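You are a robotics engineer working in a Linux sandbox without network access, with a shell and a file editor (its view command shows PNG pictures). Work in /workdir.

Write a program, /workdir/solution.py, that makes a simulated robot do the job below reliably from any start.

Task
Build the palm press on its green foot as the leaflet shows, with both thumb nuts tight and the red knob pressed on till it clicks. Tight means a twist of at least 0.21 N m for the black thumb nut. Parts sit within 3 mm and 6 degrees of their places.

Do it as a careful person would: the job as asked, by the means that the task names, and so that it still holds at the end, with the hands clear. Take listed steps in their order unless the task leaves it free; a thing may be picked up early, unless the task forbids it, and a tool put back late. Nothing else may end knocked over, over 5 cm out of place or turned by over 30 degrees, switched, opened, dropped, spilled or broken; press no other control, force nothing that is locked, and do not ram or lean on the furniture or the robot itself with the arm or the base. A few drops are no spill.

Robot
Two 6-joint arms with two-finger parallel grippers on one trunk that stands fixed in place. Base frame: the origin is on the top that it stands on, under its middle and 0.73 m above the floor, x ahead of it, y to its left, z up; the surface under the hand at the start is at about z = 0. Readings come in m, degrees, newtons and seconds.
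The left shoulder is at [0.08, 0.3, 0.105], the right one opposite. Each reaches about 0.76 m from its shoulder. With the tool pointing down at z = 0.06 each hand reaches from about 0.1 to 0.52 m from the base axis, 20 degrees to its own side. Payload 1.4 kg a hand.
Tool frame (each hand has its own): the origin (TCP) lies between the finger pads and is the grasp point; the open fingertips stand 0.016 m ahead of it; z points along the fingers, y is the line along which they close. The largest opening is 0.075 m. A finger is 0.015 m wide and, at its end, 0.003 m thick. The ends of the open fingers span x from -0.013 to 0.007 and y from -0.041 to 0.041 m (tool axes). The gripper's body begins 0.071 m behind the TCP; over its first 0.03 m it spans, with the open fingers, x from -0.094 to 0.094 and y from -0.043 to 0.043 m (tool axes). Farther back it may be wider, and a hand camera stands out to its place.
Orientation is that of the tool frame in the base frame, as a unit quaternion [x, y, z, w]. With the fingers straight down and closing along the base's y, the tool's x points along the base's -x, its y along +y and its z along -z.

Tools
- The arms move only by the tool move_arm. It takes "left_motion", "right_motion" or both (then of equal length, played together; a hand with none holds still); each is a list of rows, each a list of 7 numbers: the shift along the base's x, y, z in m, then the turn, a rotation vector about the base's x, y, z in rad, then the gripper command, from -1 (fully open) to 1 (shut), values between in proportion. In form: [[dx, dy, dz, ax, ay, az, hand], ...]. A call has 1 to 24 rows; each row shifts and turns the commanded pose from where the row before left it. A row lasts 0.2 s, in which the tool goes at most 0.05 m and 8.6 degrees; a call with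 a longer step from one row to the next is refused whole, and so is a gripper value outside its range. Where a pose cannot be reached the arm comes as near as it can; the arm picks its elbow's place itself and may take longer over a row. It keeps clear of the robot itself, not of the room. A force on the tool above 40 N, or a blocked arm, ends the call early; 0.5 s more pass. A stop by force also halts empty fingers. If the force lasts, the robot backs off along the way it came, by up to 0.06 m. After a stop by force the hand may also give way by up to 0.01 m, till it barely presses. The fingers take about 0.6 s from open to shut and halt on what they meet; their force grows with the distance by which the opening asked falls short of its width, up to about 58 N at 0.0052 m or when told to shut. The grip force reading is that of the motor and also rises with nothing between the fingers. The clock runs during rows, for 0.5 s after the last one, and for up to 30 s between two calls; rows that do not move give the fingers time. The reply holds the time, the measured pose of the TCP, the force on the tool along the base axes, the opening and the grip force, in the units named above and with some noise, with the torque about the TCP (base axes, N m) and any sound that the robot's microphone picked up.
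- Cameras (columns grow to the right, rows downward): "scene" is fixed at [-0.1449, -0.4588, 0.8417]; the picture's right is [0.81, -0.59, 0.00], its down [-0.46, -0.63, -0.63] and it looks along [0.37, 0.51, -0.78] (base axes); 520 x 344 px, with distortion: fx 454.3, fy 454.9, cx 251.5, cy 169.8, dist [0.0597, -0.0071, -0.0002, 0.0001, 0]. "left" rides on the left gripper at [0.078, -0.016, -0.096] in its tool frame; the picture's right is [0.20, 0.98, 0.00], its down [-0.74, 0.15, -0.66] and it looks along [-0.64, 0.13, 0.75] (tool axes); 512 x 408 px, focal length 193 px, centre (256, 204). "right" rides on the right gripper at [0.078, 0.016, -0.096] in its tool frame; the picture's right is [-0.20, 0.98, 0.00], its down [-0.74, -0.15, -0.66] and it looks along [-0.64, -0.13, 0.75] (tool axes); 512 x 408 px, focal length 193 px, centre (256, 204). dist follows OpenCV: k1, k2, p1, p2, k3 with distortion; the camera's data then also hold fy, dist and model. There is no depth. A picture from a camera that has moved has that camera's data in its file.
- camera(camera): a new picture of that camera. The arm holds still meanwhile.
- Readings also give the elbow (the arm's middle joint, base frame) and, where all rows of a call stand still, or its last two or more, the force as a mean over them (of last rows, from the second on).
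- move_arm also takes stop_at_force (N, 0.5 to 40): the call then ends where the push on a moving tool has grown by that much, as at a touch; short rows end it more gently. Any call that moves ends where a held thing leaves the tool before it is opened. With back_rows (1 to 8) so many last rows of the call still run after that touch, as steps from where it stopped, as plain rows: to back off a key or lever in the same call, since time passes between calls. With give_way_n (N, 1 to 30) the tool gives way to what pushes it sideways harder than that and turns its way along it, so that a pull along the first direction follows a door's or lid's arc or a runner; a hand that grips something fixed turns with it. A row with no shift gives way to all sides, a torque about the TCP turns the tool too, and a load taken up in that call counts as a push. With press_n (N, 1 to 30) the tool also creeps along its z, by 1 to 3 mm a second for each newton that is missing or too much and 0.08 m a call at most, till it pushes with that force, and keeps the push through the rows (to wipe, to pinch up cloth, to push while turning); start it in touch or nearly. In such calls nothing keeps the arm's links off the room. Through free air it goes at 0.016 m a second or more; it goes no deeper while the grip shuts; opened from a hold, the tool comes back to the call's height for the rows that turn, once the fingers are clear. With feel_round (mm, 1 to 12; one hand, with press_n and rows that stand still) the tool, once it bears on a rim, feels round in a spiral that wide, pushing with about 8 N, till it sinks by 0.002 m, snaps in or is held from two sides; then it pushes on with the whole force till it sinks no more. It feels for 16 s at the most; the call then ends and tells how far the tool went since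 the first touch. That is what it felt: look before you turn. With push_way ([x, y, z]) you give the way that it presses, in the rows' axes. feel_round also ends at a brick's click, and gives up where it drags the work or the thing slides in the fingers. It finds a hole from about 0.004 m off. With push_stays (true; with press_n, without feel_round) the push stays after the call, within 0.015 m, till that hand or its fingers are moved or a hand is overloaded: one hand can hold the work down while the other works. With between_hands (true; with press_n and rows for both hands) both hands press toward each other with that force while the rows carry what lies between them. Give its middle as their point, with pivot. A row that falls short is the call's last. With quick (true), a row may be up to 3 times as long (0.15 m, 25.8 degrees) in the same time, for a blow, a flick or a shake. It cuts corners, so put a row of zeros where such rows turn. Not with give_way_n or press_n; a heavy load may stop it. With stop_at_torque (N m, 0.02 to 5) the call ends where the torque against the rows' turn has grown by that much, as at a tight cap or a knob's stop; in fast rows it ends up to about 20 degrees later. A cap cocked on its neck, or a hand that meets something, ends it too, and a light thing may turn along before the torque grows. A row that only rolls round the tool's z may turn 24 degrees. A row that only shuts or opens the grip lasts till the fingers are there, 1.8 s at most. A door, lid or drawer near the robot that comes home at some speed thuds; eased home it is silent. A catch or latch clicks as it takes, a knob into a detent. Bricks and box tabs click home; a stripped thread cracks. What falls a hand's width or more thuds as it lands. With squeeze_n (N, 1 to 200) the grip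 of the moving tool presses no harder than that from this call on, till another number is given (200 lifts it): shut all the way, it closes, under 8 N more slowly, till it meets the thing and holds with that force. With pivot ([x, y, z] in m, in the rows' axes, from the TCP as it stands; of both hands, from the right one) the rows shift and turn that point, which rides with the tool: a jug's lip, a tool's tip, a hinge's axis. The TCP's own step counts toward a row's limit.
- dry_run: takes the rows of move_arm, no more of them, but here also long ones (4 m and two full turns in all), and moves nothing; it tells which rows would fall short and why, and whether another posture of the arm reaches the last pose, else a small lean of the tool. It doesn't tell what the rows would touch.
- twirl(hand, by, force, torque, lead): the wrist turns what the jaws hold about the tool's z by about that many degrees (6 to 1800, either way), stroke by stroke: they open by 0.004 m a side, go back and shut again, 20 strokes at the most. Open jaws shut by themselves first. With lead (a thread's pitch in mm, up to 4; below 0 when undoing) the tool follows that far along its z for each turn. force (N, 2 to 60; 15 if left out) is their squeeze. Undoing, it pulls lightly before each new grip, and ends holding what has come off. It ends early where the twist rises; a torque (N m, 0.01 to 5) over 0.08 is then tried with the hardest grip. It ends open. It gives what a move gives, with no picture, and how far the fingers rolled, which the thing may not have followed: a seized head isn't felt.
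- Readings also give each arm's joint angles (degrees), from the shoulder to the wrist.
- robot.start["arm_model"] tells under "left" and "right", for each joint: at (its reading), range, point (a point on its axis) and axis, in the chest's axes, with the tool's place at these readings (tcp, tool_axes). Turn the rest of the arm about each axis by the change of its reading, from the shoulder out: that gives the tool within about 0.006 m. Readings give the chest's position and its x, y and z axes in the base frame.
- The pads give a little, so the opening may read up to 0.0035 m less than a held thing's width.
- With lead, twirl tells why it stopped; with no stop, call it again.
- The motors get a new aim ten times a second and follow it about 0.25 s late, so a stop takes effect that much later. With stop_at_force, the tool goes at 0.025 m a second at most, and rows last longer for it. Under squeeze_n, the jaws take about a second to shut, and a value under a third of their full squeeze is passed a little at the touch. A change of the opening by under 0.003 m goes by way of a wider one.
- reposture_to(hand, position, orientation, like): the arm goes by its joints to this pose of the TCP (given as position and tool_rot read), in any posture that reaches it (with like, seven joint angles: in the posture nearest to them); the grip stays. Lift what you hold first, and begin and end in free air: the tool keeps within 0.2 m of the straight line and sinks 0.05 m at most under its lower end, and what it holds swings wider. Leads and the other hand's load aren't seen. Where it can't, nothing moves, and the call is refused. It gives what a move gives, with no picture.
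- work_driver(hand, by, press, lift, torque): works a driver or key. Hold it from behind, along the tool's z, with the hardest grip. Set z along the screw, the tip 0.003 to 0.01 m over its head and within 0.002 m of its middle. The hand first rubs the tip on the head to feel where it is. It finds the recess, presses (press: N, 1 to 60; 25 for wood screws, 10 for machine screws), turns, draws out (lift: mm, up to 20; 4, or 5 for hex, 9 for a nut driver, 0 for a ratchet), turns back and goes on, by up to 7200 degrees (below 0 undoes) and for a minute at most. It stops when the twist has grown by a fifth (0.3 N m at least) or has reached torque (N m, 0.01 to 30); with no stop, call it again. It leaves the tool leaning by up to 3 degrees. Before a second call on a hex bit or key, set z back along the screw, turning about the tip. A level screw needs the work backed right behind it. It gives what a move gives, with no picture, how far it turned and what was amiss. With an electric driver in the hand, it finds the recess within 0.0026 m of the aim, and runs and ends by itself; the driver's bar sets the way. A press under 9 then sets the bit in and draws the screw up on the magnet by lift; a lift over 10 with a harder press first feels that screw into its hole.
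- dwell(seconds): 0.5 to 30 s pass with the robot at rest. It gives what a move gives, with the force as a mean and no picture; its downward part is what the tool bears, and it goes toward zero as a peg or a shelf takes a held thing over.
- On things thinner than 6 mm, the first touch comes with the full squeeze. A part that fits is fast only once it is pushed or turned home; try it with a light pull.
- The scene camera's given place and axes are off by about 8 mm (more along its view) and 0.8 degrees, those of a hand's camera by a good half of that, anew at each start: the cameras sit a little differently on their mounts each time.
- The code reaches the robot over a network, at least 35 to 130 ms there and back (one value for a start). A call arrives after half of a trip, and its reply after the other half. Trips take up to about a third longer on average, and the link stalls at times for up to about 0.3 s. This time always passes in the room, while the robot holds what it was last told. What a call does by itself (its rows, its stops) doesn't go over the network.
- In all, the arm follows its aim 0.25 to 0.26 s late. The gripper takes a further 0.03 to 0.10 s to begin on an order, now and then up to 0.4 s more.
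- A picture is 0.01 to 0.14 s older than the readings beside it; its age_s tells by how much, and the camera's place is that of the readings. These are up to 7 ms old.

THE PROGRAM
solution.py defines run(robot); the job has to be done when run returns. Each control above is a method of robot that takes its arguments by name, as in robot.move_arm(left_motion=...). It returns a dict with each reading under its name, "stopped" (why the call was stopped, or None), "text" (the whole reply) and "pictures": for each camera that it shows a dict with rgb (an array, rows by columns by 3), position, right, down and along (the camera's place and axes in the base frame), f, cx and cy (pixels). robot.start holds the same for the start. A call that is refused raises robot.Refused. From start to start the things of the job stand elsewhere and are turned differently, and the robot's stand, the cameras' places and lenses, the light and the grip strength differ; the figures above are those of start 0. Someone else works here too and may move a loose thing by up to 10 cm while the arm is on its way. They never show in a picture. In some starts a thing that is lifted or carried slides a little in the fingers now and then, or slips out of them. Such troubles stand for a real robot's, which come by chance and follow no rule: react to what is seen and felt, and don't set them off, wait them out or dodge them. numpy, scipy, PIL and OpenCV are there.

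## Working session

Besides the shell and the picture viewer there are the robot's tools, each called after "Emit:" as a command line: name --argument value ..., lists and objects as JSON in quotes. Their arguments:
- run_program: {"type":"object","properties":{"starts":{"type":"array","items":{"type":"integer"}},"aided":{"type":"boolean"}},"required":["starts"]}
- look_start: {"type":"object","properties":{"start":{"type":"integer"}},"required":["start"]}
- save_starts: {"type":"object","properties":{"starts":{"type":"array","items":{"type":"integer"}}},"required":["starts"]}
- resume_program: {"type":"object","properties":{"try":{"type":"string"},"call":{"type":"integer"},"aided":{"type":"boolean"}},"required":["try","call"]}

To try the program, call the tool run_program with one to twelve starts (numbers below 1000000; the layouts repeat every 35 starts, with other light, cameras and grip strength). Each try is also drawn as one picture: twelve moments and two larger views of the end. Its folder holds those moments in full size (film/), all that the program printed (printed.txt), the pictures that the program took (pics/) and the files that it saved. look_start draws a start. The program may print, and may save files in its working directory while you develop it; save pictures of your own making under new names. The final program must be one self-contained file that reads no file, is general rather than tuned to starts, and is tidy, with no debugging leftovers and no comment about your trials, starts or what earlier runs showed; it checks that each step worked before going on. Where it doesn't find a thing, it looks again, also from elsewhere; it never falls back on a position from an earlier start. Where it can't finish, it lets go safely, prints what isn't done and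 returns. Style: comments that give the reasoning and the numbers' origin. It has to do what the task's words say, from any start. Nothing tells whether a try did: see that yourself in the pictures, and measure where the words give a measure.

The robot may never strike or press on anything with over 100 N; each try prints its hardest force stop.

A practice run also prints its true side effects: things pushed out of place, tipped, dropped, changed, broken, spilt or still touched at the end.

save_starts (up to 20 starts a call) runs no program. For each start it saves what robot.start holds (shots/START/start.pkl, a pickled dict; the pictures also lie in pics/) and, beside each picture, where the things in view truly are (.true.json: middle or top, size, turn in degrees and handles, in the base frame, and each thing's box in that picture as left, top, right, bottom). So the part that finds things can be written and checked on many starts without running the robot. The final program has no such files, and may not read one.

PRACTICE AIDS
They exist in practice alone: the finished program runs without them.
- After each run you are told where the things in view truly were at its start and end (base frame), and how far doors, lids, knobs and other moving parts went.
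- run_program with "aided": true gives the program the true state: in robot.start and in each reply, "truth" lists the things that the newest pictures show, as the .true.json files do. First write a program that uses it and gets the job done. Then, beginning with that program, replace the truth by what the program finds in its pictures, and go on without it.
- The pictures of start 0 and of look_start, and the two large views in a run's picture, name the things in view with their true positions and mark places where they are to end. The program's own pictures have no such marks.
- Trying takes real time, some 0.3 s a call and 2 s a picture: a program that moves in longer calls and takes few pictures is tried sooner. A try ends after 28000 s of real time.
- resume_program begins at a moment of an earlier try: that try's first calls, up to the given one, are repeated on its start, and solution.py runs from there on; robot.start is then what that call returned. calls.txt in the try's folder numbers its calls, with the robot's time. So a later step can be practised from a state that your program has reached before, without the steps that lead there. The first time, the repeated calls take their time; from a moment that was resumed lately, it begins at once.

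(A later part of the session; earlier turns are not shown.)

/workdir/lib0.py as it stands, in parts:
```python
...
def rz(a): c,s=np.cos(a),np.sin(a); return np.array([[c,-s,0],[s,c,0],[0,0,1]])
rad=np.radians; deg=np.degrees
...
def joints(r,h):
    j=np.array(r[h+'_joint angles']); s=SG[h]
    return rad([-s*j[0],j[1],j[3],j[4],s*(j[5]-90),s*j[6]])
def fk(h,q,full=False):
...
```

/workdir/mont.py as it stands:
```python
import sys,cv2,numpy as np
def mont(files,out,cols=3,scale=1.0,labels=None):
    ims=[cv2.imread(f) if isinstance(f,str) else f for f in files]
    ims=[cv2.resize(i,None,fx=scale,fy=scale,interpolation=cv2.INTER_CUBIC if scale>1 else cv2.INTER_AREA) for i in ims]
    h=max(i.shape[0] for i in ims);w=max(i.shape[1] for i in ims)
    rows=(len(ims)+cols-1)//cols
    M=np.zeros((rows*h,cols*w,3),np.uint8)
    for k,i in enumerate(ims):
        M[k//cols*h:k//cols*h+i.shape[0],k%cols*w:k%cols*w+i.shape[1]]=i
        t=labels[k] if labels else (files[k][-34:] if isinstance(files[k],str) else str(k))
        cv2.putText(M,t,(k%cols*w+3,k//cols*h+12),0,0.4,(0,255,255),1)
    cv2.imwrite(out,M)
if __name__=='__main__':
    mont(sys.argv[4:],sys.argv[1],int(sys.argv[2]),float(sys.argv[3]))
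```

Emit:
run_program --starts '[1,0,6]' --aided true

```text
start 1: the program ran to its end; ended at 223 s after 184 calls; force stops 0; side effects: none; picture: runs/005_start1/film.png
truly, at the start (base frame, m): brass nest die middle [0.366, 0.085, 0.01], turned 47.0 degrees; spacer sleeve middle [0.144, 0.042, 0.038], turned -66.0 degrees; spacer sleeve middle [0.124, 0.106, 0.038], turned -23.0 degrees; green press bridge middle [0.184, -0.149, 0.012], turned -107.0 degrees; return spring middle [0.263, 0.004, 0.008], turned 74.0 degrees; steel ram middle [0.316, -0.026, 0.051], turned -81.0 degrees; black thumb nut middle [0.378, 0.241, 0.008], turned 60.0 degrees; black thumb nut middle [0.332, 0.145, 0.008], turned -8.0 degrees; red palm knob middle [0.208, -0.005, 0.016], turned -171.0 degrees; big plunger middle [0.337, 0.433, 0.016], turned -60.0 degrees; big plunger middle [0.299, 0.433, 0.016], turned -130.0 degrees; short steel spring coils middle [0.337, 0.477, 0.016], slid to 0.0 (shut 0.0, open 0.007); short steel spring middle [0.337, 0.477, 0.009], turned 90.0 degrees; spring and plunger holder middle [0.28, 0.455, 0.006], turned -90.0 degrees; ram holder middle [0.33, -0.105, 0.019], turned -90.0 degrees; short steel spring middle [0.299, 0.477, 0.009], turned 90.0 degrees
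truly, at the end (base frame, m): brass nest die middle [0.366, 0.085, 0.01], turned 47.0 degrees; spacer sleeve middle [0.144, 0.042, 0.038], turned -66.0 degrees; spacer sleeve middle [0.124, 0.106, 0.038], turned -23.0 degrees; green press bridge middle [0.184, -0.149, 0.012], turned -107.0 degrees; return spring middle [0.263, 0.004, 0.008], turned 74.0 degrees; steel ram middle [0.316, -0.026, 0.051], turned -81.0 degrees; black thumb nut middle [0.378, 0.241, 0.008], turned 60.0 degrees; black thumb nut middle [0.332, 0.145, 0.008], turned -8.0 degrees; red palm knob middle [0.208, -0.005, 0.016], turned -171.0 degrees; big plunger middle [0.261, 0.433, 0.016], turned 160.0 degrees; big plunger middle [0.223, 0.433, 0.016], turned 90.0 degrees; big plunger middle [0.299, 0.433, 0.016], turned -130.0 degrees; big plunger middle [0.337, 0.433, 0.016], turned -60.0 degrees; spring and plunger holder middle [0.28, 0.455, 0.006], turned -90.0 degrees; ram holder middle [0.33, -0.105, 0.019], turned -90.0 degrees; set of cord locks leaflet middle [0.494, 0.65, 0.133], turned -90.0 degrees
truly, parts that move: short steel spring coils slides from 0 (shut) to 7 (open) mm: 0 at the start, 0 to 0 on the way, 0 at the end; return spring coils slides from 0 (shut) to 14 (open) mm: 0 at the start, 0 to 0 on the way, 0 at the end
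3  0.97 -0.74  0.04  0.36] None
left [-31. -27. 119.  62. -19.  -2.] [ 0.03 -0.54 -0.46  0.65  0.51 -0.76] None
right [56.  4. 80. 77. 15. 70.] [ 0.02 -0.58  0.84  0.23 -0.53 -0.9 ] None
right [ 85.  24.  55.  70. -18. -55.] [-0.13 -0.95  0.74  0.71  0.58  0.61] None
right [54. 33. 47. 84.  4. 33.] [ 0.   -1.47  1.5  -0.99 -0.42 -0.66] None
right [ 44.  31.  54.  77.  19. -68.] [ 0.21  0.76 -0.71  0.72 -0.78  0.72] None
right [ 54.  -9. 103.  72.  18. -83.] [-0.45  0.7  -0.54  0.5   0.38  0.84] None
right [59. -1. 92. 66. 12. 36.] [-0.07 -0.67  0.93  0.73  0.3  -0.61] None
right [67.  5. 74. 79. 17. 42.] [-0.14 -1.04  1.16 -1.08 -0.48 -0.6 ] None
right [ 77. -13.  98.  63. -15. -99.] [-0.47  0.89 -0.67  0.73  0.84  0.75] None
right [ 42.  20.  75.  85.  17. -64.] [-0.05 -0.63  1.06 -0.77 -0.54 -0.67] None
right [51. 18. 72. 79. 20. 85.] [-0.42  1.34  0.73  0.46 -0.58 -0.58] None
right [ 46.  21.  73.  66.  12. -80.] [ 0.23 -0.77 -0.36  0.58  0.46  0.74] None
right [ 45.  -9. 105.  46.  18. -75.] [ 0.26  0.4  -0.49  0.69 -0.56 -0.15] None
right [ 52.   6.  90.  61.  13. -83.] [-0.22 -0.8   0.75 -0.52  0.43  0.59] None
right [56.  1. 75. 84. 11. -9.] [-0.21  1.2   0.48 -0.49  0.37 -0.49] None
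right [ 77.  27.  64.  61.  -3. -37.] [-0.11 -0.85  1.39  0.21  0.44  0.62] None
right [ 75.  14.  67.  79.  -9. -59.] [ 0.13  1.07 -0.69 -0.73  0.65  0.74] None
right [ 72.  22.  58.  66. -12. -61.] [ 0.15 -0.71  0.56  1.24  0.62  0.55] None
right [63.  6. 73. 75.  4. 65.] [ 0.38  1.29 -0.89 -0.57 -0.57 -0.66] None
right [  88.  -22.  106.   74.  -29. -107.] [-0.36  0.82 -0.86  0.58  0.91  0.84] None
right [ 64. -20. 117.  40.   1.  17.] [ 0.35 -0.2  -1.02  0.97 -0.46 -0.41] None
right [ 67.  30.  54.  82. -19.   6.] [-0.51 -0.16  0.03 -0.32  0.94  0.58] None
right [ 57.  -3.  88.  76.  15. -91.] [ 0.39  1.05 -0.92  0.73 -0.51  0.47] None
right [ 66.  15.  69.  79.   5. -12.] [-0.31 -0.55  0.46 -0.53  0.49 -0.45] None
right [73. -6. 98. 67. 14. 55.] [-0.24  1.31 -1.13  0.99 -0.41 -0.34] None
right [ 61.   5.  78.  71.  -5. -50.] [ 0.15 -0.57  0.78 -0.74  0.74  0.81] None
right [ 43. -12. 107.  68.  19. -77.] [ 0.36  1.01 -0.94  0.84 -0.67  0.8 ] None
right [ 69.  17.  70.  77. -19. -17.] [-0.33 -0.63  0.57 -0.52  0.85 -0.53] None
right [ 71.   8.  89.  60. -22. -91.] [-0.3   1.45 -0.89  0.78  0.75  0.58] None
right [ 60.   3.  88.  84.  -7. -84.] [ 0.38  0.85 -0.52 -0.26 -0.47 -0.78] None
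right [ 75.   4.  84.  76. -12. -46.] [-0.34 -0.41  0.48  0.91  0.55 -0.38] None

start 0: the program ran to its end; ended at 231 s after 184 calls; force stops 0; side effects: none; picture: runs/005_start0/film.png
truly, at the start (base frame, m): brass nest die middle [0.156, 0.156, 0.01], turned -42.0 degrees; spacer sleeve middle [0.441, -0.005, 0.038], turned -143.0 degrees; spacer sleeve middle [0.249, 0.192, 0.038], turned -174.0 degrees; green press bridge middle [0.394, -0.103, 0.012], turned 0.0 degrees; return spring middle [0.222, -0.008, 0.008], turned 86.0 degrees; steel ram middle [0.297, -0.194, 0.051], turned -107.0 degrees; black thumb nut middle [0.371, 0.051, 0.008], turned -83.0 degrees; black thumb nut middle [0.175, -0.104, 0.008], turned 48.0 degrees; red palm knob middle [0.247, -0.309, 0.016], turned 94.0 degrees; big plunger middle [0.387, 0.283, 0.016], turned -60.0 degrees; short steel spring coils middle [0.387, 0.327, 0.016], slid to 0.0 (shut 0.0, open 0.007); big plunger middle [0.349, 0.283, 0.016], turned -130.0 degrees; ram holder middle [0.38, -0.255, 0.019], turned -90.0 degrees; short steel spring middle [0.387, 0.327, 0.009], turned 90.0 degrees; short steel spring coils middle [0.349, 0.327, 0.016], slid to 0.0 (shut 0.0, open 0.007); short steel spring middle [0.349, 0.327, 0.009], turned 90.0 degrees
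truly, at the end (base frame, m): brass nest die middle [0.156, 0.156, 0.01], turned -42.0 degrees; spacer sleeve middle [0.441, -0.005, 0.038], turned -143.0 degrees; spacer sleeve middle [0.249, 0.192, 0.038], turned -174.0 degrees; green press bridge middle [0.394, -0.103, 0.012], turned 0.0 degrees; return spring middle [0.222, -0.008, 0.008], turned 86.0 degrees; steel ram middle [0.297, -0.194, 0.051], turned -107.0 degrees; black thumb nut middle [0.371, 0.051, 0.008], turned -83.0 degrees; red palm knob middle [0.247, -0.309, 0.016], turned 94.0 degrees; short steel spring coils middle [0.273, 0.327, 0.016], slid to 0.0 (shut 0.0, open 0.007); short steel spring coils middle [0.311, 0.327, 0.016], slid to 0.0 (shut 0.0, open 0.007); big plunger middle [0.273, 0.283, 0.016], turned 90.0 degrees; big plunger middle [0.311, 0.283, 0.016], turned 160.0 degrees; spring and plunger holder middle [0.33, 0.305, 0.006], turned -90.0 degrees; big plunger middle [0.349, 0.283, 0.016], turned -130.0 degrees; big plunger middle [0.387, 0.283, 0.016], turned -60.0 degrees; ram holder middle [0.38, -0.255, 0.019], turned -90.0 degrees
truly, parts that move: short steel spring coils slides from 0 (shut) to 7 (open) mm: 0 at the start, 0 to 0 on the way, 0 at the end; return spring coils slides from 0 (shut) to 14 (open) mm: 0 at the start, 0 to 0 on the way, 0 at the end
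7  1.12 -0.85  0.78] None
left [-41.  -3.  92.  67.  -4.  56.] [-0.52 -0.99  1.49 -0.97  0.62 -0.34] None
right [38. 17. 73. 79.  1. 58.] [-0.05 -1.05  1.15 -0.63  0.47 -0.25] None
right [ 37. -30. 118.  48.   6.  82.] [ 0.43  0.35 -0.9   1.09 -0.75 -0.43] None
right [ 92. -11. 105.  82. -24.  58.] [-0.31 -0.8   0.93 -0.52  0.92  0.93] None
right [ 64. -38. 125.  60. -19.  23.] [ 0.14  0.01 -0.73  0.93 -0.4   0.74] None
right [23. 17. 75. 83. 25. 86.] [-0.13 -0.26  0.65 -0.49 -0.78 -0.51] None
right [ 19. -12.  91.  81.  10. -13.] [ 0.03  0.53 -0.63  0.64  0.71  0.61] None
right [ 75. -22. 112.  58. -20. -17.] [-0.18  0.54 -0.77  0.88  0.8   0.77] None
right [ 44. -10.  99.  54.   4. -61.] [ 0.14 -0.97  1.41  0.67 -0.53  0.46] None
right [ 28. -10.  92.  81.  18.  80.] [ 0.18 -0.48  0.93 -0.6  -0.47 -0.44] None
right [ 75.  -7.  90.  68. -23. -63.] [-0.16 -0.73  0.71  0.96  0.64  0.42] None
right [33. 15. 73. 76.  4. 35.] [-0.02 -0.74  0.86 -0.56 -0.56 -0.31] None
right [ 22.  13.  80.  71.  20. -64.] [ 0.33  0.94 -0.7   0.87 -0.92  0.79] None
right [ 33. -10.  97.  77.  23. -15.] [-0.26  0.53 -0.63 -0.63 -0.81 -0.34] None
right [ 12. -22. 112.  85.  22. -58.] [ 0.2   0.65 -0.88 -0.34 -0.28  0.77] None
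right [ 29. -16. 104.  71.  16.  47.] [-0.47 -0.53  0.81  0.99  0.65 -0.22] None
right [ 39. -15.  92.  84.  20.  51.] [-0.57 -0.57  0.82 -0.29 -0.3   0.25] None
right [ 52. -37. 111.  73. -11. -93.] [-0.54  0.43 -0.92  0.87  0.75  0.72] None
right [ 14.   9.  89.  85.  16. -53.] [-0.21 -0.75  0.76 -0.36 -0.74 -0.12] None
right [26.  5. 89. 79. 21. 92.] [-0.45  1.13  0.62  0.96 -0.48 -0.03] None
right [ 24.   5.  93.  63.  13. -76.] [ 0.06  0.56 -0.75  0.84  0.67  0.76] None
right [ 13. -22. 113.  55.  27. -63.] [ 0.23  0.11 -0.78  0.79 -0.84 -0.32] None
right [60. -2. 94. 77. 14. 58.] [-0.38 -0.6   0.78 -0.58  0.46 -0.43] None
right [ 25. -12. 106.  65.  17. -75.] [ 0.27  0.79 -0.82  0.86 -0.8   0.59] None
right [ 63.  -3. 101.  55.  -5. -41.] [-0.04 -0.93  1.01  0.8   0.5  -0.17] None
right [ 55. -13.  94.  79.  -8. -57.] [ 0.14  0.38  0.56 -0.45  0.47  0.65] None
right [ 58.  -5.  89.  63. -14. -64.] [-0.05 -0.61  0.63  1.24  0.44  0.36] None
right [ 38. -11.  89.  77.   7.  71.] [ 0.42  0.74  0.45 -0.45 -0.61 -0.56] None
right [ 30. -38. 125.  50.  11.  29.] [ 0.44  0.37 -1.    0.95 -0.84  0.44] None
right [ 48.   9.  83.  74. -18.   7.] [ 0.01 -0.17  0.41 -0.15  0.56  0.37] None
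right [41. -7. 93. 78.  7. -6.] [ 0.16  0.93 -1.34 -0.1  -0.54  0.76] None

start 6: the program ran to its end; ended at 223 s after 184 calls; force stops 0; side effects: none; picture: runs/005_start6/film.png
truly, at the start (base frame, m): brass nest die middle [0.424, 0.183, 0.01], turned -109.0 degrees; spacer sleeve middle [0.217, -0.031, 0.038], turned -140.0 degrees; spacer sleeve middle [0.427, 0.049, 0.038], turned -7.0 degrees; green press bridge middle [0.264, -0.184, 0.012], turned 165.0 degrees; return spring middle [0.167, 0.079, 0.008], turned 49.0 degrees; steel ram middle [0.349, 0.135, 0.051], turned -139.0 degrees; black thumb nut middle [0.23, 0.217, 0.008], turned -117.0 degrees; black thumb nut middle [0.355, 0.199, 0.008], turned 28.0 degrees; red palm knob middle [0.26, -0.28, 0.016], turned -120.0 degrees; big plunger middle [0.387, 0.333, 0.016], turned -60.0 degrees; big plunger middle [0.349, 0.333, 0.016], turned -130.0 degrees; short steel spring coils middle [0.387, 0.377, 0.016], slid to 0.0 (shut 0.0, open 0.007); short steel spring middle [0.387, 0.377, 0.009], turned 90.0 degrees; big plunger middle [0.311, 0.333, 0.016], turned 160.0 degrees; ram holder middle [0.38, -0.205, 0.019], turned -90.0 degrees; short steel spring coils middle [0.349, 0.377, 0.016], slid to 0.0 (shut 0.0, open 0.007)
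truly, at the end (base frame, m): brass nest die middle [0.424, 0.183, 0.01], turned -109.0 degrees; spacer sleeve middle [0.217, -0.031, 0.038], turned -140.0 degrees; spacer sleeve middle [0.427, 0.049, 0.038], turned -7.0 degrees; green press bridge middle [0.264, -0.184, 0.012], turned 165.0 degrees; return spring middle [0.167, 0.079, 0.008], turned 49.0 degrees; steel ram middle [0.349, 0.135, 0.051], turned -139.0 degrees; black thumb nut middle [0.23, 0.217, 0.008], turned -117.0 degrees; black thumb nut middle [0.355, 0.199, 0.008], turned 28.0 degrees; red palm knob middle [0.26, -0.28, 0.016], turned -120.0 degrees; short steel spring coils middle [0.273, 0.377, 0.016], slid to 0.0 (shut 0.0, open 0.007); big plunger middle [0.273, 0.333, 0.016], turned 90.0 degrees; short steel spring coils middle [0.311, 0.377, 0.016], slid to 0.0 (shut 0.0, open 0.007); big plunger middle [0.311, 0.333, 0.016], turned 160.0 degrees; spring and plunger holder middle [0.33, 0.355, 0.006], turned -90.0 degrees; big plunger middle [0.349, 0.333, 0.016], turned -130.0 degrees; big plunger middle [0.387, 0.333, 0.016], turned -60.0 degrees
truly, parts that move: short steel spring coils slides from 0 (shut) to 7 (open) mm: 0 at the start, 0 to 0 on the way, 0 at the end; return spring coils slides from 0 (shut) to 14 (open) mm: 0 at the start, 0 to 0 on the way, 0 at the end
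4  0.46 -0.78  0.81 -0.8   0.75] None
left [-33. -10.  98.  68.  -6.  52.] [-0.32 -0.58  1.04 -0.74  0.74 -0.38] None
right [44. 24. 62. 82.  1. 57.] [-0.18 -0.8   0.32  0.06  0.49 -0.63] None
right [ 68. -13. 106.  62. -25.  39.] [-0.59  0.4  -0.84  0.62  1.12  1.13] None
right [ 45. -24. 115.  44.   4.  80.] [ 0.52  0.52 -0.81  0.81 -0.7  -0.64] None
right [ 92.  -3.  98.  79. -24.  64.] [-0.22 -0.53  0.88 -0.42  0.91  0.57] None
right [ 70. -29. 121.  55. -19.  23.] [ 0.26  0.29 -0.56  0.67 -0.49  0.68] None
right [30. 23. 67. 84. 24. 84.] [-0.04 -0.81  0.91 -0.37 -0.69 -0.62] None
right [ 30.  -7.  87.  79.   8. -19.] [-0.17  1.01 -1.03  0.71  0.56  0.72] None
right [ 77. -13. 106.  54. -19. -14.] [-0.16  0.51 -0.42  0.6   0.81 -0.61] None
right [ 49.  -1.  91.  53.   4. -61.] [ 0.25 -0.54  1.03  0.44 -0.69  0.67] None
right [37. -4. 88. 79. 17. 76.] [ 0.46  0.8   1.19 -0.64 -0.6  -0.71] None
right [ 77.   3.  81.  66. -21. -59.] [-0.36 -0.85  1.05  0.36  1.1   0.76] None
right [39. 22. 63. 78.  4. 34.] [ 0.01 -0.66  0.66 -0.37 -0.36 -0.57] None
right [ 29.  20.  70.  72.  19. -66.] [ 0.43  1.12 -0.81  0.57 -1.02  0.52] None
right [ 26. -18. 110.  79.  21. -68.] [ 0.42  0.23 -0.51 -0.36 -0.95  0.37] None
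right [ 39. -11. 100.  69.  14.  43.] [-0.44 -0.53  1.12  0.65  0.52 -0.41] None
right [48. -8. 87. 81. 19. 47.] [-0.47 -0.65  0.98 -0.84 -0.55 -0.54] None
right [ 60. -29. 108.  68. -12. -96.] [-0.15  0.4  -0.83  0.94  0.19  0.52] None
right [ 23.  13.  84.  84.  17. -58.] [-0.05 -0.63  0.83 -0.49 -0.58 -0.51] None
right [34. 10. 82. 79. 20. 89.] [-0.35  1.39  0.4   0.69 -0.52 -0.7 ] None
right [ 31.  12.  86.  64.  12. -78.] [ 0.39 -0.07 -0.66  0.52  0.4   0.58] None
right [ 24. -17. 110.  51.  23. -68.] [ 0.41  0.31 -0.63  0.57 -1.   -0.75] None
right [ 34.  -5. 101.  63.  15. -78.] [-0.26 -0.37  0.9  -0.5   0.26  0.4 ] None
right [ 66.   7.  90.  55.  -4. -39.] [-0.26 -0.67  0.68  1.    0.49 -0.73] None
right [ 61.  -4.  86.  77.  -8. -57.] [ 0.56  0.44  0.92 -0.54  0.34  0.5 ] None
right [ 61.   4.  80.  62. -13. -63.] [-0.08 -0.74  0.95  0.56  0.66  0.53] None
right [45. -4. 83. 76.  6. 69.] [ 0.29  0.97 -0.87 -0.51 -0.37 -0.65] None
right [ 42. -31. 123.  45.   7.  24.] [-0.15  0.41 -0.83  0.91  0.12  0.9 ] None
right [ 53.  17.  73.  76. -18.   7.] [-0.36 -0.47  0.87 -0.5   0.73  0.84] None
right [ 34. -15.  97.  82.  18. -81.] [ 0.13  0.41 -0.62 -0.52 -0.67  0.71] None
right [48.  0. 85. 77.  7. -8.] [-0.23 -0.66  1.    0.54  0.39 -0.93] None
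```

```bash
cd /workdir; python3 mont.py tmp/m1.png 2 1.9 $(ls runs/005_start6/pics/*.png | sed -n '8p;14p;40p;50p')
```

```text
(no output)
```

View /workdir/tmp/m1.png

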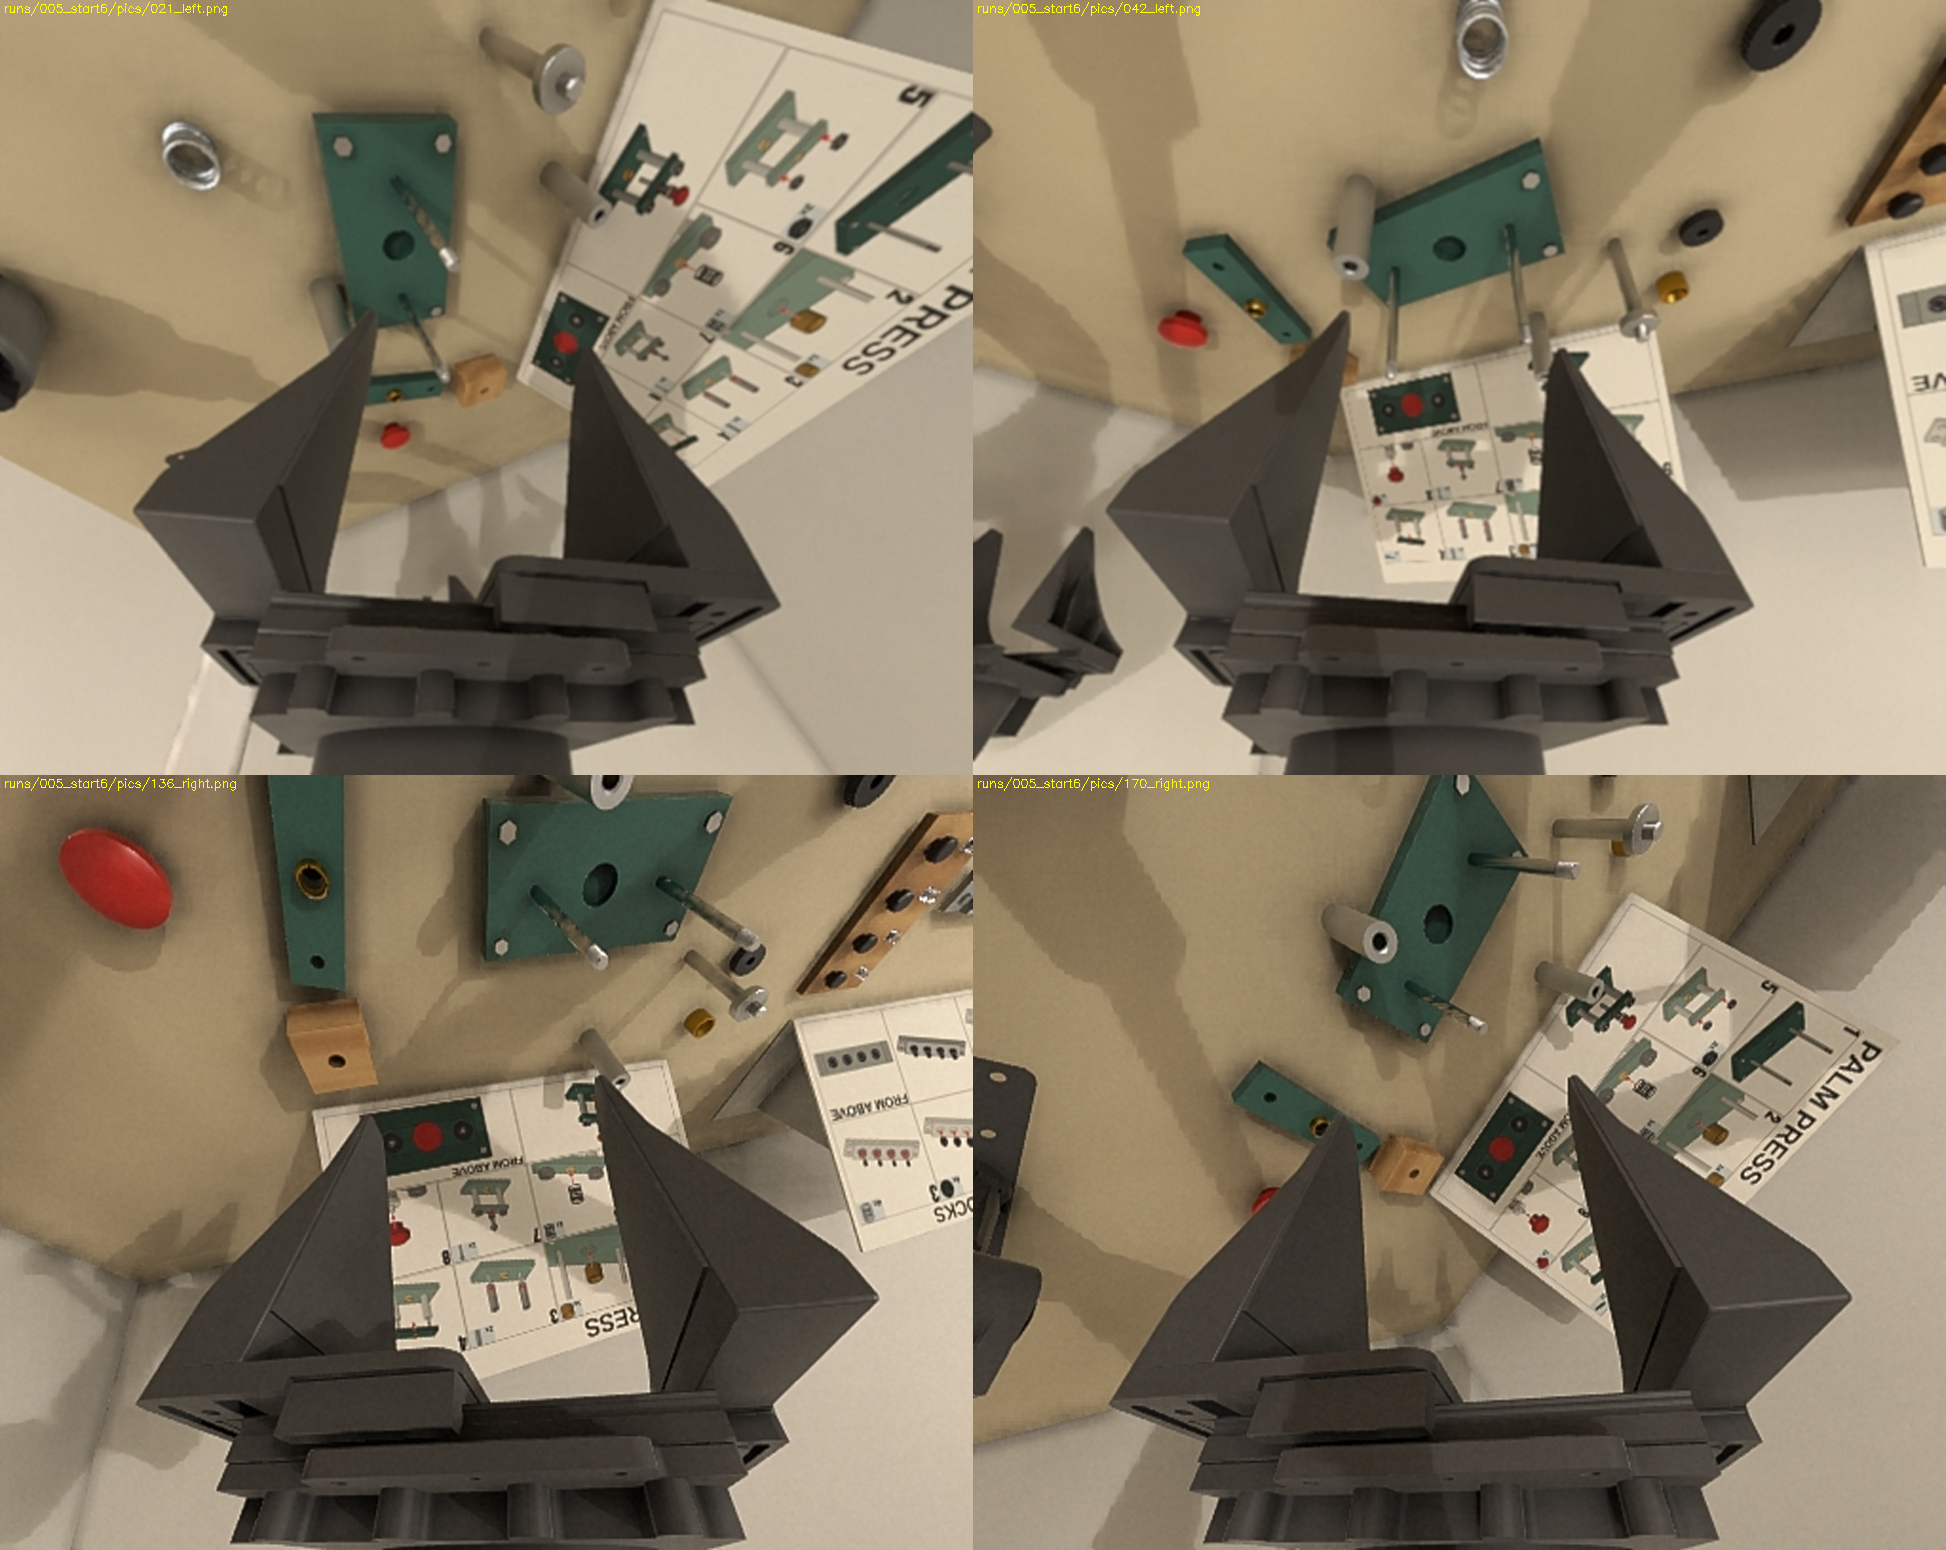

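```bash
cd /workdir; cat > c1.py <<'E'
from lib0 import *
from scipy.optimize import least_squares
SH={'brass nest die':[(0.013,0),(0.013,0.02)],'spacer sleeve':[(0.011,0),(0.011,0.075)],'black thumb nut':[(0.015,0),(0.015,0.015)],'ram holder':None,'green press bridge':None}
an=np.linspace(0,2*np.pi,32,endpoint=False)
def pts(t):
    c=np.array(t['centre'])
    if SH[t['name']] is None:
        sx,sy,sz=t['size']
        if 'bridge' in t['name']: sz=0.012
        P=np.array([[a*sx/2,b*sy/2,z] for a in(-1,1) for b in(-1,1) for z in(0,sz)]*8)@rz(rad(t['yaw'])).T
        return P+[c[0],c[1],0]
    return np.vstack([np.c_[c[0]+r*np.cos(an),c[1]+r*np.sin(an),0*an+z] for r,z in SH[t['name']]])
def load(run):
    log=pickle.load(open(run+'/log.pkl','rb')); out={'left':[],'right':[]}
    for e in log:
        if e[0]=='move': qc=e[2]
        if e[0]!='cam':continue
        h=e[1];pic=e[3]['pictures'][h]
        C=Rot.from_matrix(np.array([pic['right'],pic['down'],pic['along']]).T).as_matrix()
        out[h].append(dict(q=joints(e[2],h),qc=qc,c=np.array(pic['position']),C=C,truth=e[3].get('truth'),rgb=pic['rgb'],r=e[2]))
    return out
if __name__=='__main__':
  for run in ['runs/005_start6','runs/005_start0','runs/005_start1']:
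    V=load(run)
    for h in V:
        M=[]
        for v in V[h]:
            p,R=fk(h,v['q']); p2=np.array(v['r'][h+'_position']);R2=Rot.from_quat(v['r'][h+'_tool_rot']).as_matrix()
            M.append(np.r_[R2.T@(v['c']-p2)*1000,Rot.from_matrix(R2.T@v['C']).as_rotvec(),(p2-p)*1000])
        print(h,np.mean(M,0),np.std(M,0))
  print(V['left'][0]['truth'][:3])
E
python3 c1.py; ls runs/005_start6/pics | head -12
```

```text
left [ 78.5259 -15.9551 -96.3434  -0.5996  -0.488    1.3033   0.0521  -0.0037  -0.0783] [0.3188 0.3784 0.1737 0.0008 0.001  0.0008 0.215  0.1822 0.2213]
right [ 78.4553  16.3593 -96.4581  -0.515   -0.6321   1.6895   0.0316   0.0098  -0.0692] [0.4206 0.5365 0.2444 0.0009 0.001  0.0007 0.1993 0.2011 0.2105]
left [ 78.633  -16.1567 -96.4346  -0.5993  -0.4878   1.3047   0.0378   0.0123  -0.0239] [0.2825 0.469  0.2128 0.0008 0.0011 0.0007 0.2273 0.1721 0.2345]
right [ 78.5564  16.2467 -96.5976  -0.5154  -0.6329   1.6906   0.0332   0.0177  -0.096 ] [0.3089 0.5622 0.1699 0.001  0.0011 0.0008 0.1812 0.1919 0.1921]
left [ 77.8328 -16.1178 -95.8437  -0.6002  -0.486    1.3036   0.0487  -0.0721  -0.0302] [0.2885 0.35   0.2156 0.002  0.0013 0.001  0.2314 0.1782 0.1998]
right [ 77.8483  16.3655 -95.9013  -0.5168  -0.6315   1.6882   0.0363   0.0445   0.0595] [0.3035 0.6037 0.2102 0.0012 0.0021 0.001  0.1875 0.1629 0.2264]
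[{'name': 'brass nest die', 'centre': [0.366, 0.085, 0.01], 'size': [0.026, 0.026, 0.02], 'yaw': 47.0, 'tilt': 0, 'foot_top_z': [0.0, 0.02]}, {'name': 'spacer sleeve', 'centre': [0.144, 0.042, 0.038], 'size': [0.022, 0.022, 0.075], 'yaw': -66.0, 'tilt': 0, 'foot_top_z': [0.0, 0.075]}, {'name': 'spacer sleeve', 'centre': [0.124, 0.106, 0.038], 'size': [0.022, 0.022, 0.075], 'yaw': -23.0, 'tilt': 0, 'foot_top_z': [0.0, 0.075]}]
000_left.json
000_left.png
000_right.json
000_right.png
000_scene.json
000_scene.png
006_left.json
006_left.png
010_left.json
010_left.png
013_left.json
013_left.png
```

```bash
cd /workdir; cat > t1.py <<'E'
from c1 import *
for run in ['runs/005_start6','runs/005_start1']:
    V=load(run)
    print(sum('box' in t for h in V for v in V[h] for t in v['truth']))
    for h in V:
        A=[];b=[];E=[]
        for v in V[h]:
            p2=np.array(v['r'][h+'_position']);R2=Rot.from_quat(v['r'][h+'_tool_rot']).as_matrix()
            A.append(np.c_[R2,np.eye(3)]);b.append(v['c']-p2)
            E.append(Rot.from_matrix(R2.T@fk(h,v['q'])[1]).as_rotvec())
        A=np.vstack(A);b=np.concatenate(b);x=np.linalg.lstsq(A,b)[0];print(x*1000,(A@x-b).std()*1000,np.mean(E,0),np.std(E,0))
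        def f(x): return np.concatenate([(Rot.from_rotvec(x[:3])*Rot.from_matrix(fk(h,v['q'])[1])*Rot.from_rotvec(x[3:])*Rot.from_matrix(v['C']).inv()).as_rotvec() for v in V[h]])
        s=least_squares(f,[0,0,0,-.55,-.55,1.5]);print(s.x,s.fun.std())
E
python3 t1.py
```

```text
0
[ 78.2273 -16.1885 -96.3314  -0.0695   0.552   -0.2053] 0.1496377965128322 [-0.     -0.     -0.0001] [0.0009 0.0011 0.0011]
[ 0.0002 -0.0003  0.0002 -0.5994 -0.4882  1.3033] 0.0007076272189898261
[ 78.181   16.1544 -96.5829  -0.6704   0.0173  -0.3064] 0.19463546076051857 [-0.0004  0.     -0.0001] [0.0011 0.0012 0.001 ]
[ 0.0001  0.0001  0.0003 -0.5146 -0.6327  1.6897] 0.000705733240544527
0
[ 78.1985 -16.2737 -96.4239   0.6072  -0.4113  -0.3137] 0.19194669441008147 [ 0.0003  0.0002 -0.0001] [0.0009 0.0012 0.0011]
[ 0.0019 -0.0007  0.0023 -0.5995 -0.4882  1.3041] 0.0006725233522127661
[ 78.2623  16.2071 -95.9935   0.5397   0.545    0.1931] 0.1633122069776347 [ 0.0004  0.0001 -0.0002] [0.001  0.0009 0.0009]
[ 0.0021 -0.0012  0.0016 -0.5151 -0.6321  1.6898] 0.0006969320449232121
```

```bash
cd /workdir; cat > t1.py <<'E'
from c1 import *
import cv2
from mont import mont
ims=[]
for run in ['runs/005_start6','runs/005_start1','runs/005_start0']:
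    V=load(run)
    for h in V:
      for v in V[h][3:5]:
        im=v['rgb'][...,::-1].copy()
        def pr(P): x=(P-v['c'])@v['C']; return x[:,:2]/x[:,2:]*193.1+[256,204]
        for t in v['truth']:
            if t['name'] in SH:
                cv2.polylines(im,[cv2.convexHull((pr(pts(t))*16).astype(np.int32))],True,(255,0,255),1,cv2.LINE_AA,4)
        ims.append(im[:260])
mont(ims,'tmp/m1.png',3,1.0)
E
python3 t1.py
```

```text
(no output)
```

View /workdir/tmp/m1.png

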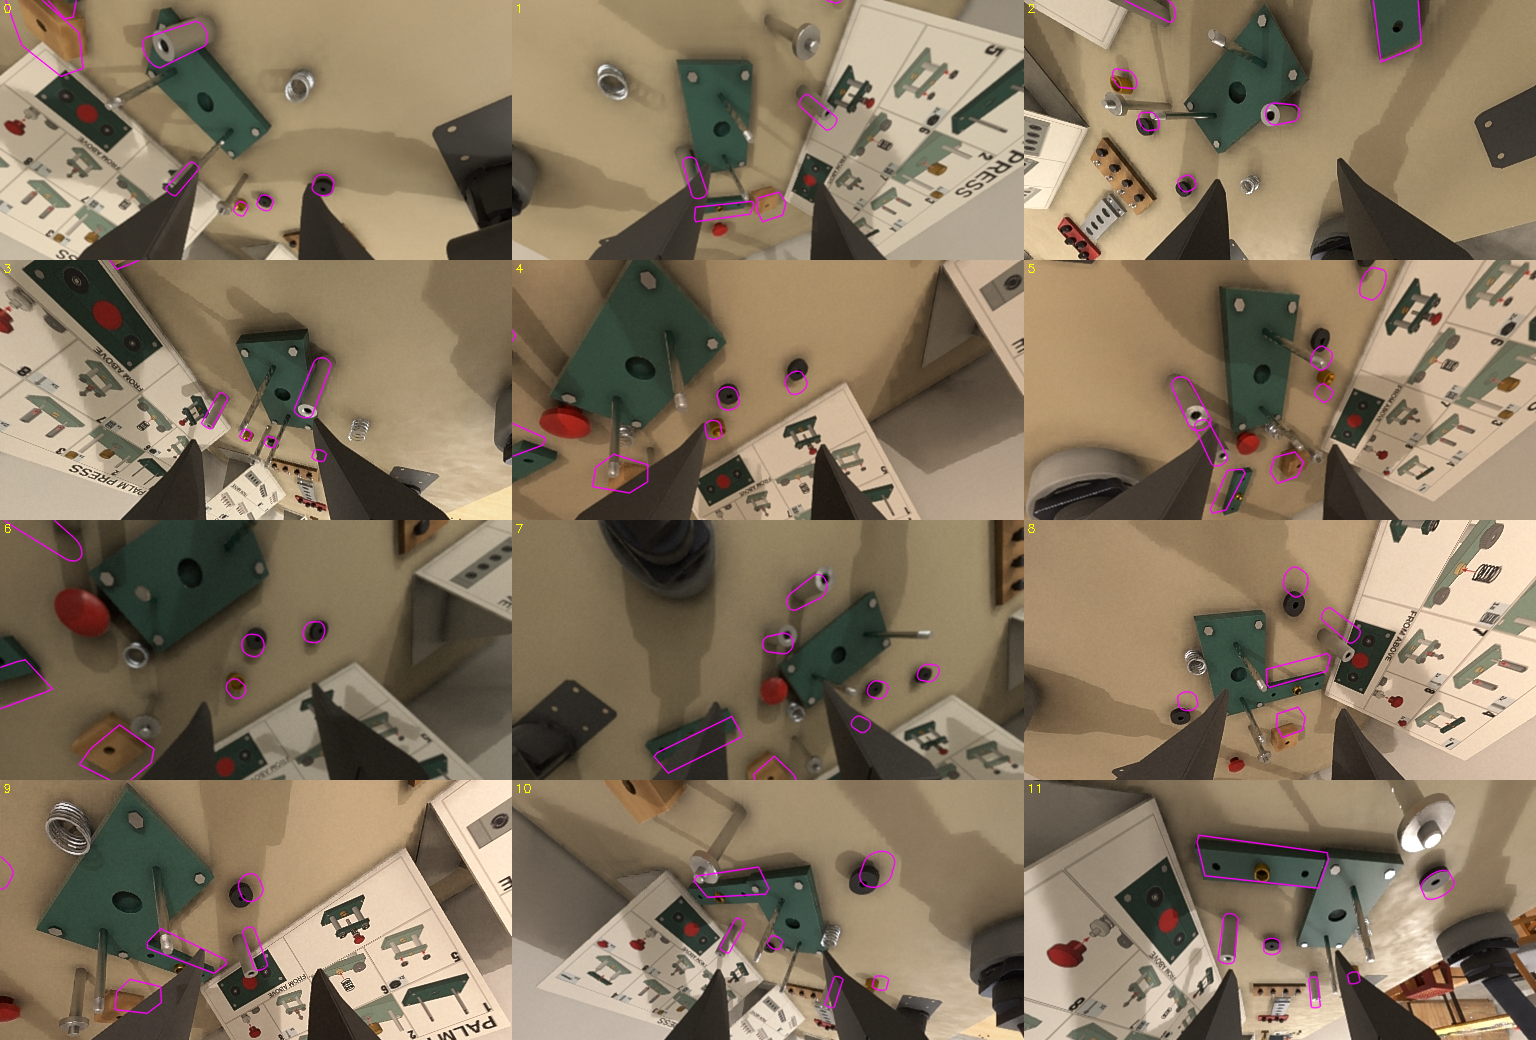

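```bash
cd /workdir; cat > c2.py <<'E'
from c1 import *
import cv2
from mont import mont
MOUNT={'left':(np.array([0.0782,-0.0162,-0.0963]),Rot.from_rotvec([-0.5994,-0.4882,1.3036]).as_matrix()),'right':(np.array([0.0782,0.0162,-0.0963]),Rot.from_rotvec([-0.5148,-0.6324,1.6897]).as_matrix())}
def ex(v): return cv2.Rodrigues(np.array(v,float))[0]
def cam(h,q,x):
    p,R=fk(h,q+x[:6]); m,M=MOUNT[h]
    return p+R@(m+x[6:9])+x[12:15],R@ex(x[9:12])@M
def pr(c,C,P): x=(P-c)@C; return x[...,:2]/x[...,2:]*193.1+[255.5,203.5]
def blobs(m,amin=15):
    n,l,st,ce=cv2.connectedComponentsWithStats(m.astype(np.uint8))
    out=[]
    for i in range(1,n):
        x,y,w,hh,a=st[i]
        if a<amin or x==0 or y==0 or x+w>=512 or a>4000: continue
        hull=cv2.convexHull(np.argwhere(l==i)[:,::-1].astype(np.int32));mm=cv2.moments(hull)
        if mm['m00']>0: out.append([mm['m10']/mm['m00'],mm['m01']/mm['m00'],mm['m00']])
    return np.array(out).reshape(-1,3)
SH['red palm knob']=[(0.021,0.02),(0.021,0.026),(0.012,0.032),(0.012,0)]
def masks(rgb):
    im=cv2.GaussianBlur(rgb.astype('f4'),(0,0),0.8)+4
    ref=np.median(im[:170].reshape(-1,3),0); im=im/ref*[1,0.87,0.65]
    r,g,b=im.transpose(2,0,1)
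    return {'red palm knob':r>2.2*g,'brass nest die':(g>2.2*b)&(r<1.8*g),'black thumb nut':(g<0.45)&(g<1.1*r)&(b>0.78*g)&(r<1.4*g),'green':g>1.15*r}
if __name__=='__main__':
  out={};ims=[]
  for run in ['runs/005_start6','runs/005_start1','runs/005_start0']:
    V=load(run)
    T={(t['name'],tuple(t['centre'])):t for h in V for v in V[h] for t in v['truth']}
    for h in V:
        O=[]
        for v in V[h]:
            m=masks(v['rgb'])
            for t in T.values():
                if t['name'] in m:
                    B=blobs(m[t['name']]); c,C=cam(h,v['q'],np.zeros(15)); P=pts(t)
                    if ((P-c)@C)[:,2].min()<0.05 or not len(B): continue
                    mm=cv2.moments(cv2.convexHull(pr(c,C,P).astype('f4')));u=np.array([mm['m10'],mm['m01']])/mm['m00']
                    B=B[(B[:,2]>0.65*mm['m00'])&(B[:,2]<1.35*mm['m00'])&(np.linalg.norm(B[:,:2]-u,axis=1)<35)]
                    if len(B)==1: O.append((v['q'],np.array(t['centre']),B[0,:2]-u+pr(c,C,np.array(t['centre']))))
        sig=np.r_[[0.05]*6,[0.005]*3,[0.02]*3,[0.005]*3]
        f=lambda x:np.r_[np.concatenate([pr(*cam(h,q,x),P)-u for q,P,u in O]),x/sig]
        s=least_squares(f,np.zeros(15),loss='soft_l1');s=least_squares(f,s.x,loss='cauchy')
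        print(run,h,len(O),np.median(abs(s.fun[:-15])),deg(s.x[:6]).round(2),(s.x[6:9]*1e3).round(1),deg(s.x[9:12]).round(2),(s.x[12:]*1e3).round(1))
        top=[]
        H=[t for t in T.values() if t['name']=='ram holder'][0]['centre']
        ys,xs=np.meshgrid(H[1]+0.205+0.12-np.arange(480)/2000,H[0]-0.1+0.08-np.arange(320)/2000)
        for v in V[h]:
            v['c'],v['C']=cam(h,v['q'],s.x)
            u=pr(v['c'],v['C'],np.stack([xs,ys,0*xs+0.016],-1)).astype('f4')
            top.append(cv2.remap(v['rgb'][...,::-1],u,None,1))
        ims.append(np.median(top,0).astype('u1'))
    out[run]=(V,list(T.values()))
  pickle.dump(out,open('tmp/cal.pkl','wb')); mont(ims,'tmp/m1.png',2,1)
E
python3 c2.py
```

```text
runs/005_start6 left 38 0.40306836200584684 [-0.34  0.86 -0.51 -1.34  1.18  2.61] [ 1.  -2.3 -3.6] [-0.69 -0.49 -0.03] [-3.  -1.  -2.1]
runs/005_start6 right 16 0.33938934780898933 [ 0.51  0.32 -0.41  1.31 -0.87 -1.11] [-0.8 -0.8  4.4] [ 0.15 -1.61  0.24] [10.1 -2.8 -5.7]
runs/005_start1 left 65 0.34244040873916504 [-0.06 -0.44  0.75 -1.7   0.14 -6.14] [-4.   2.6  4.6] [-0.28 -0.11 -0.02] [-2.9 -3.   1.1]
runs/005_start1 right 37 0.3966918849013368 [ 1.05  0.56  0.1  -0.14 -1.75  3.51] [-2.4 -1.8 -7.5] [ 0.01 -0.05 -0.07] [3.9 2.  0.6]
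runs/005_start0 left 32 0.3154894140911324 [-0.47 -0.16  0.59  2.69  1.71  3.91] [-4.9 -2.2  6. ] [-0.1  -0.01  0.02] [14.   1.7 -9.5]
runs/005_start0 right 18 0.25215075095259465 [-0.56  1.98 -0.21  0.64  2.71 -0.99] [ 6.9  0.8 -6.9] [ 0.47 -0.72  0.08] [ 6.5 -4.7 -0.1]
```

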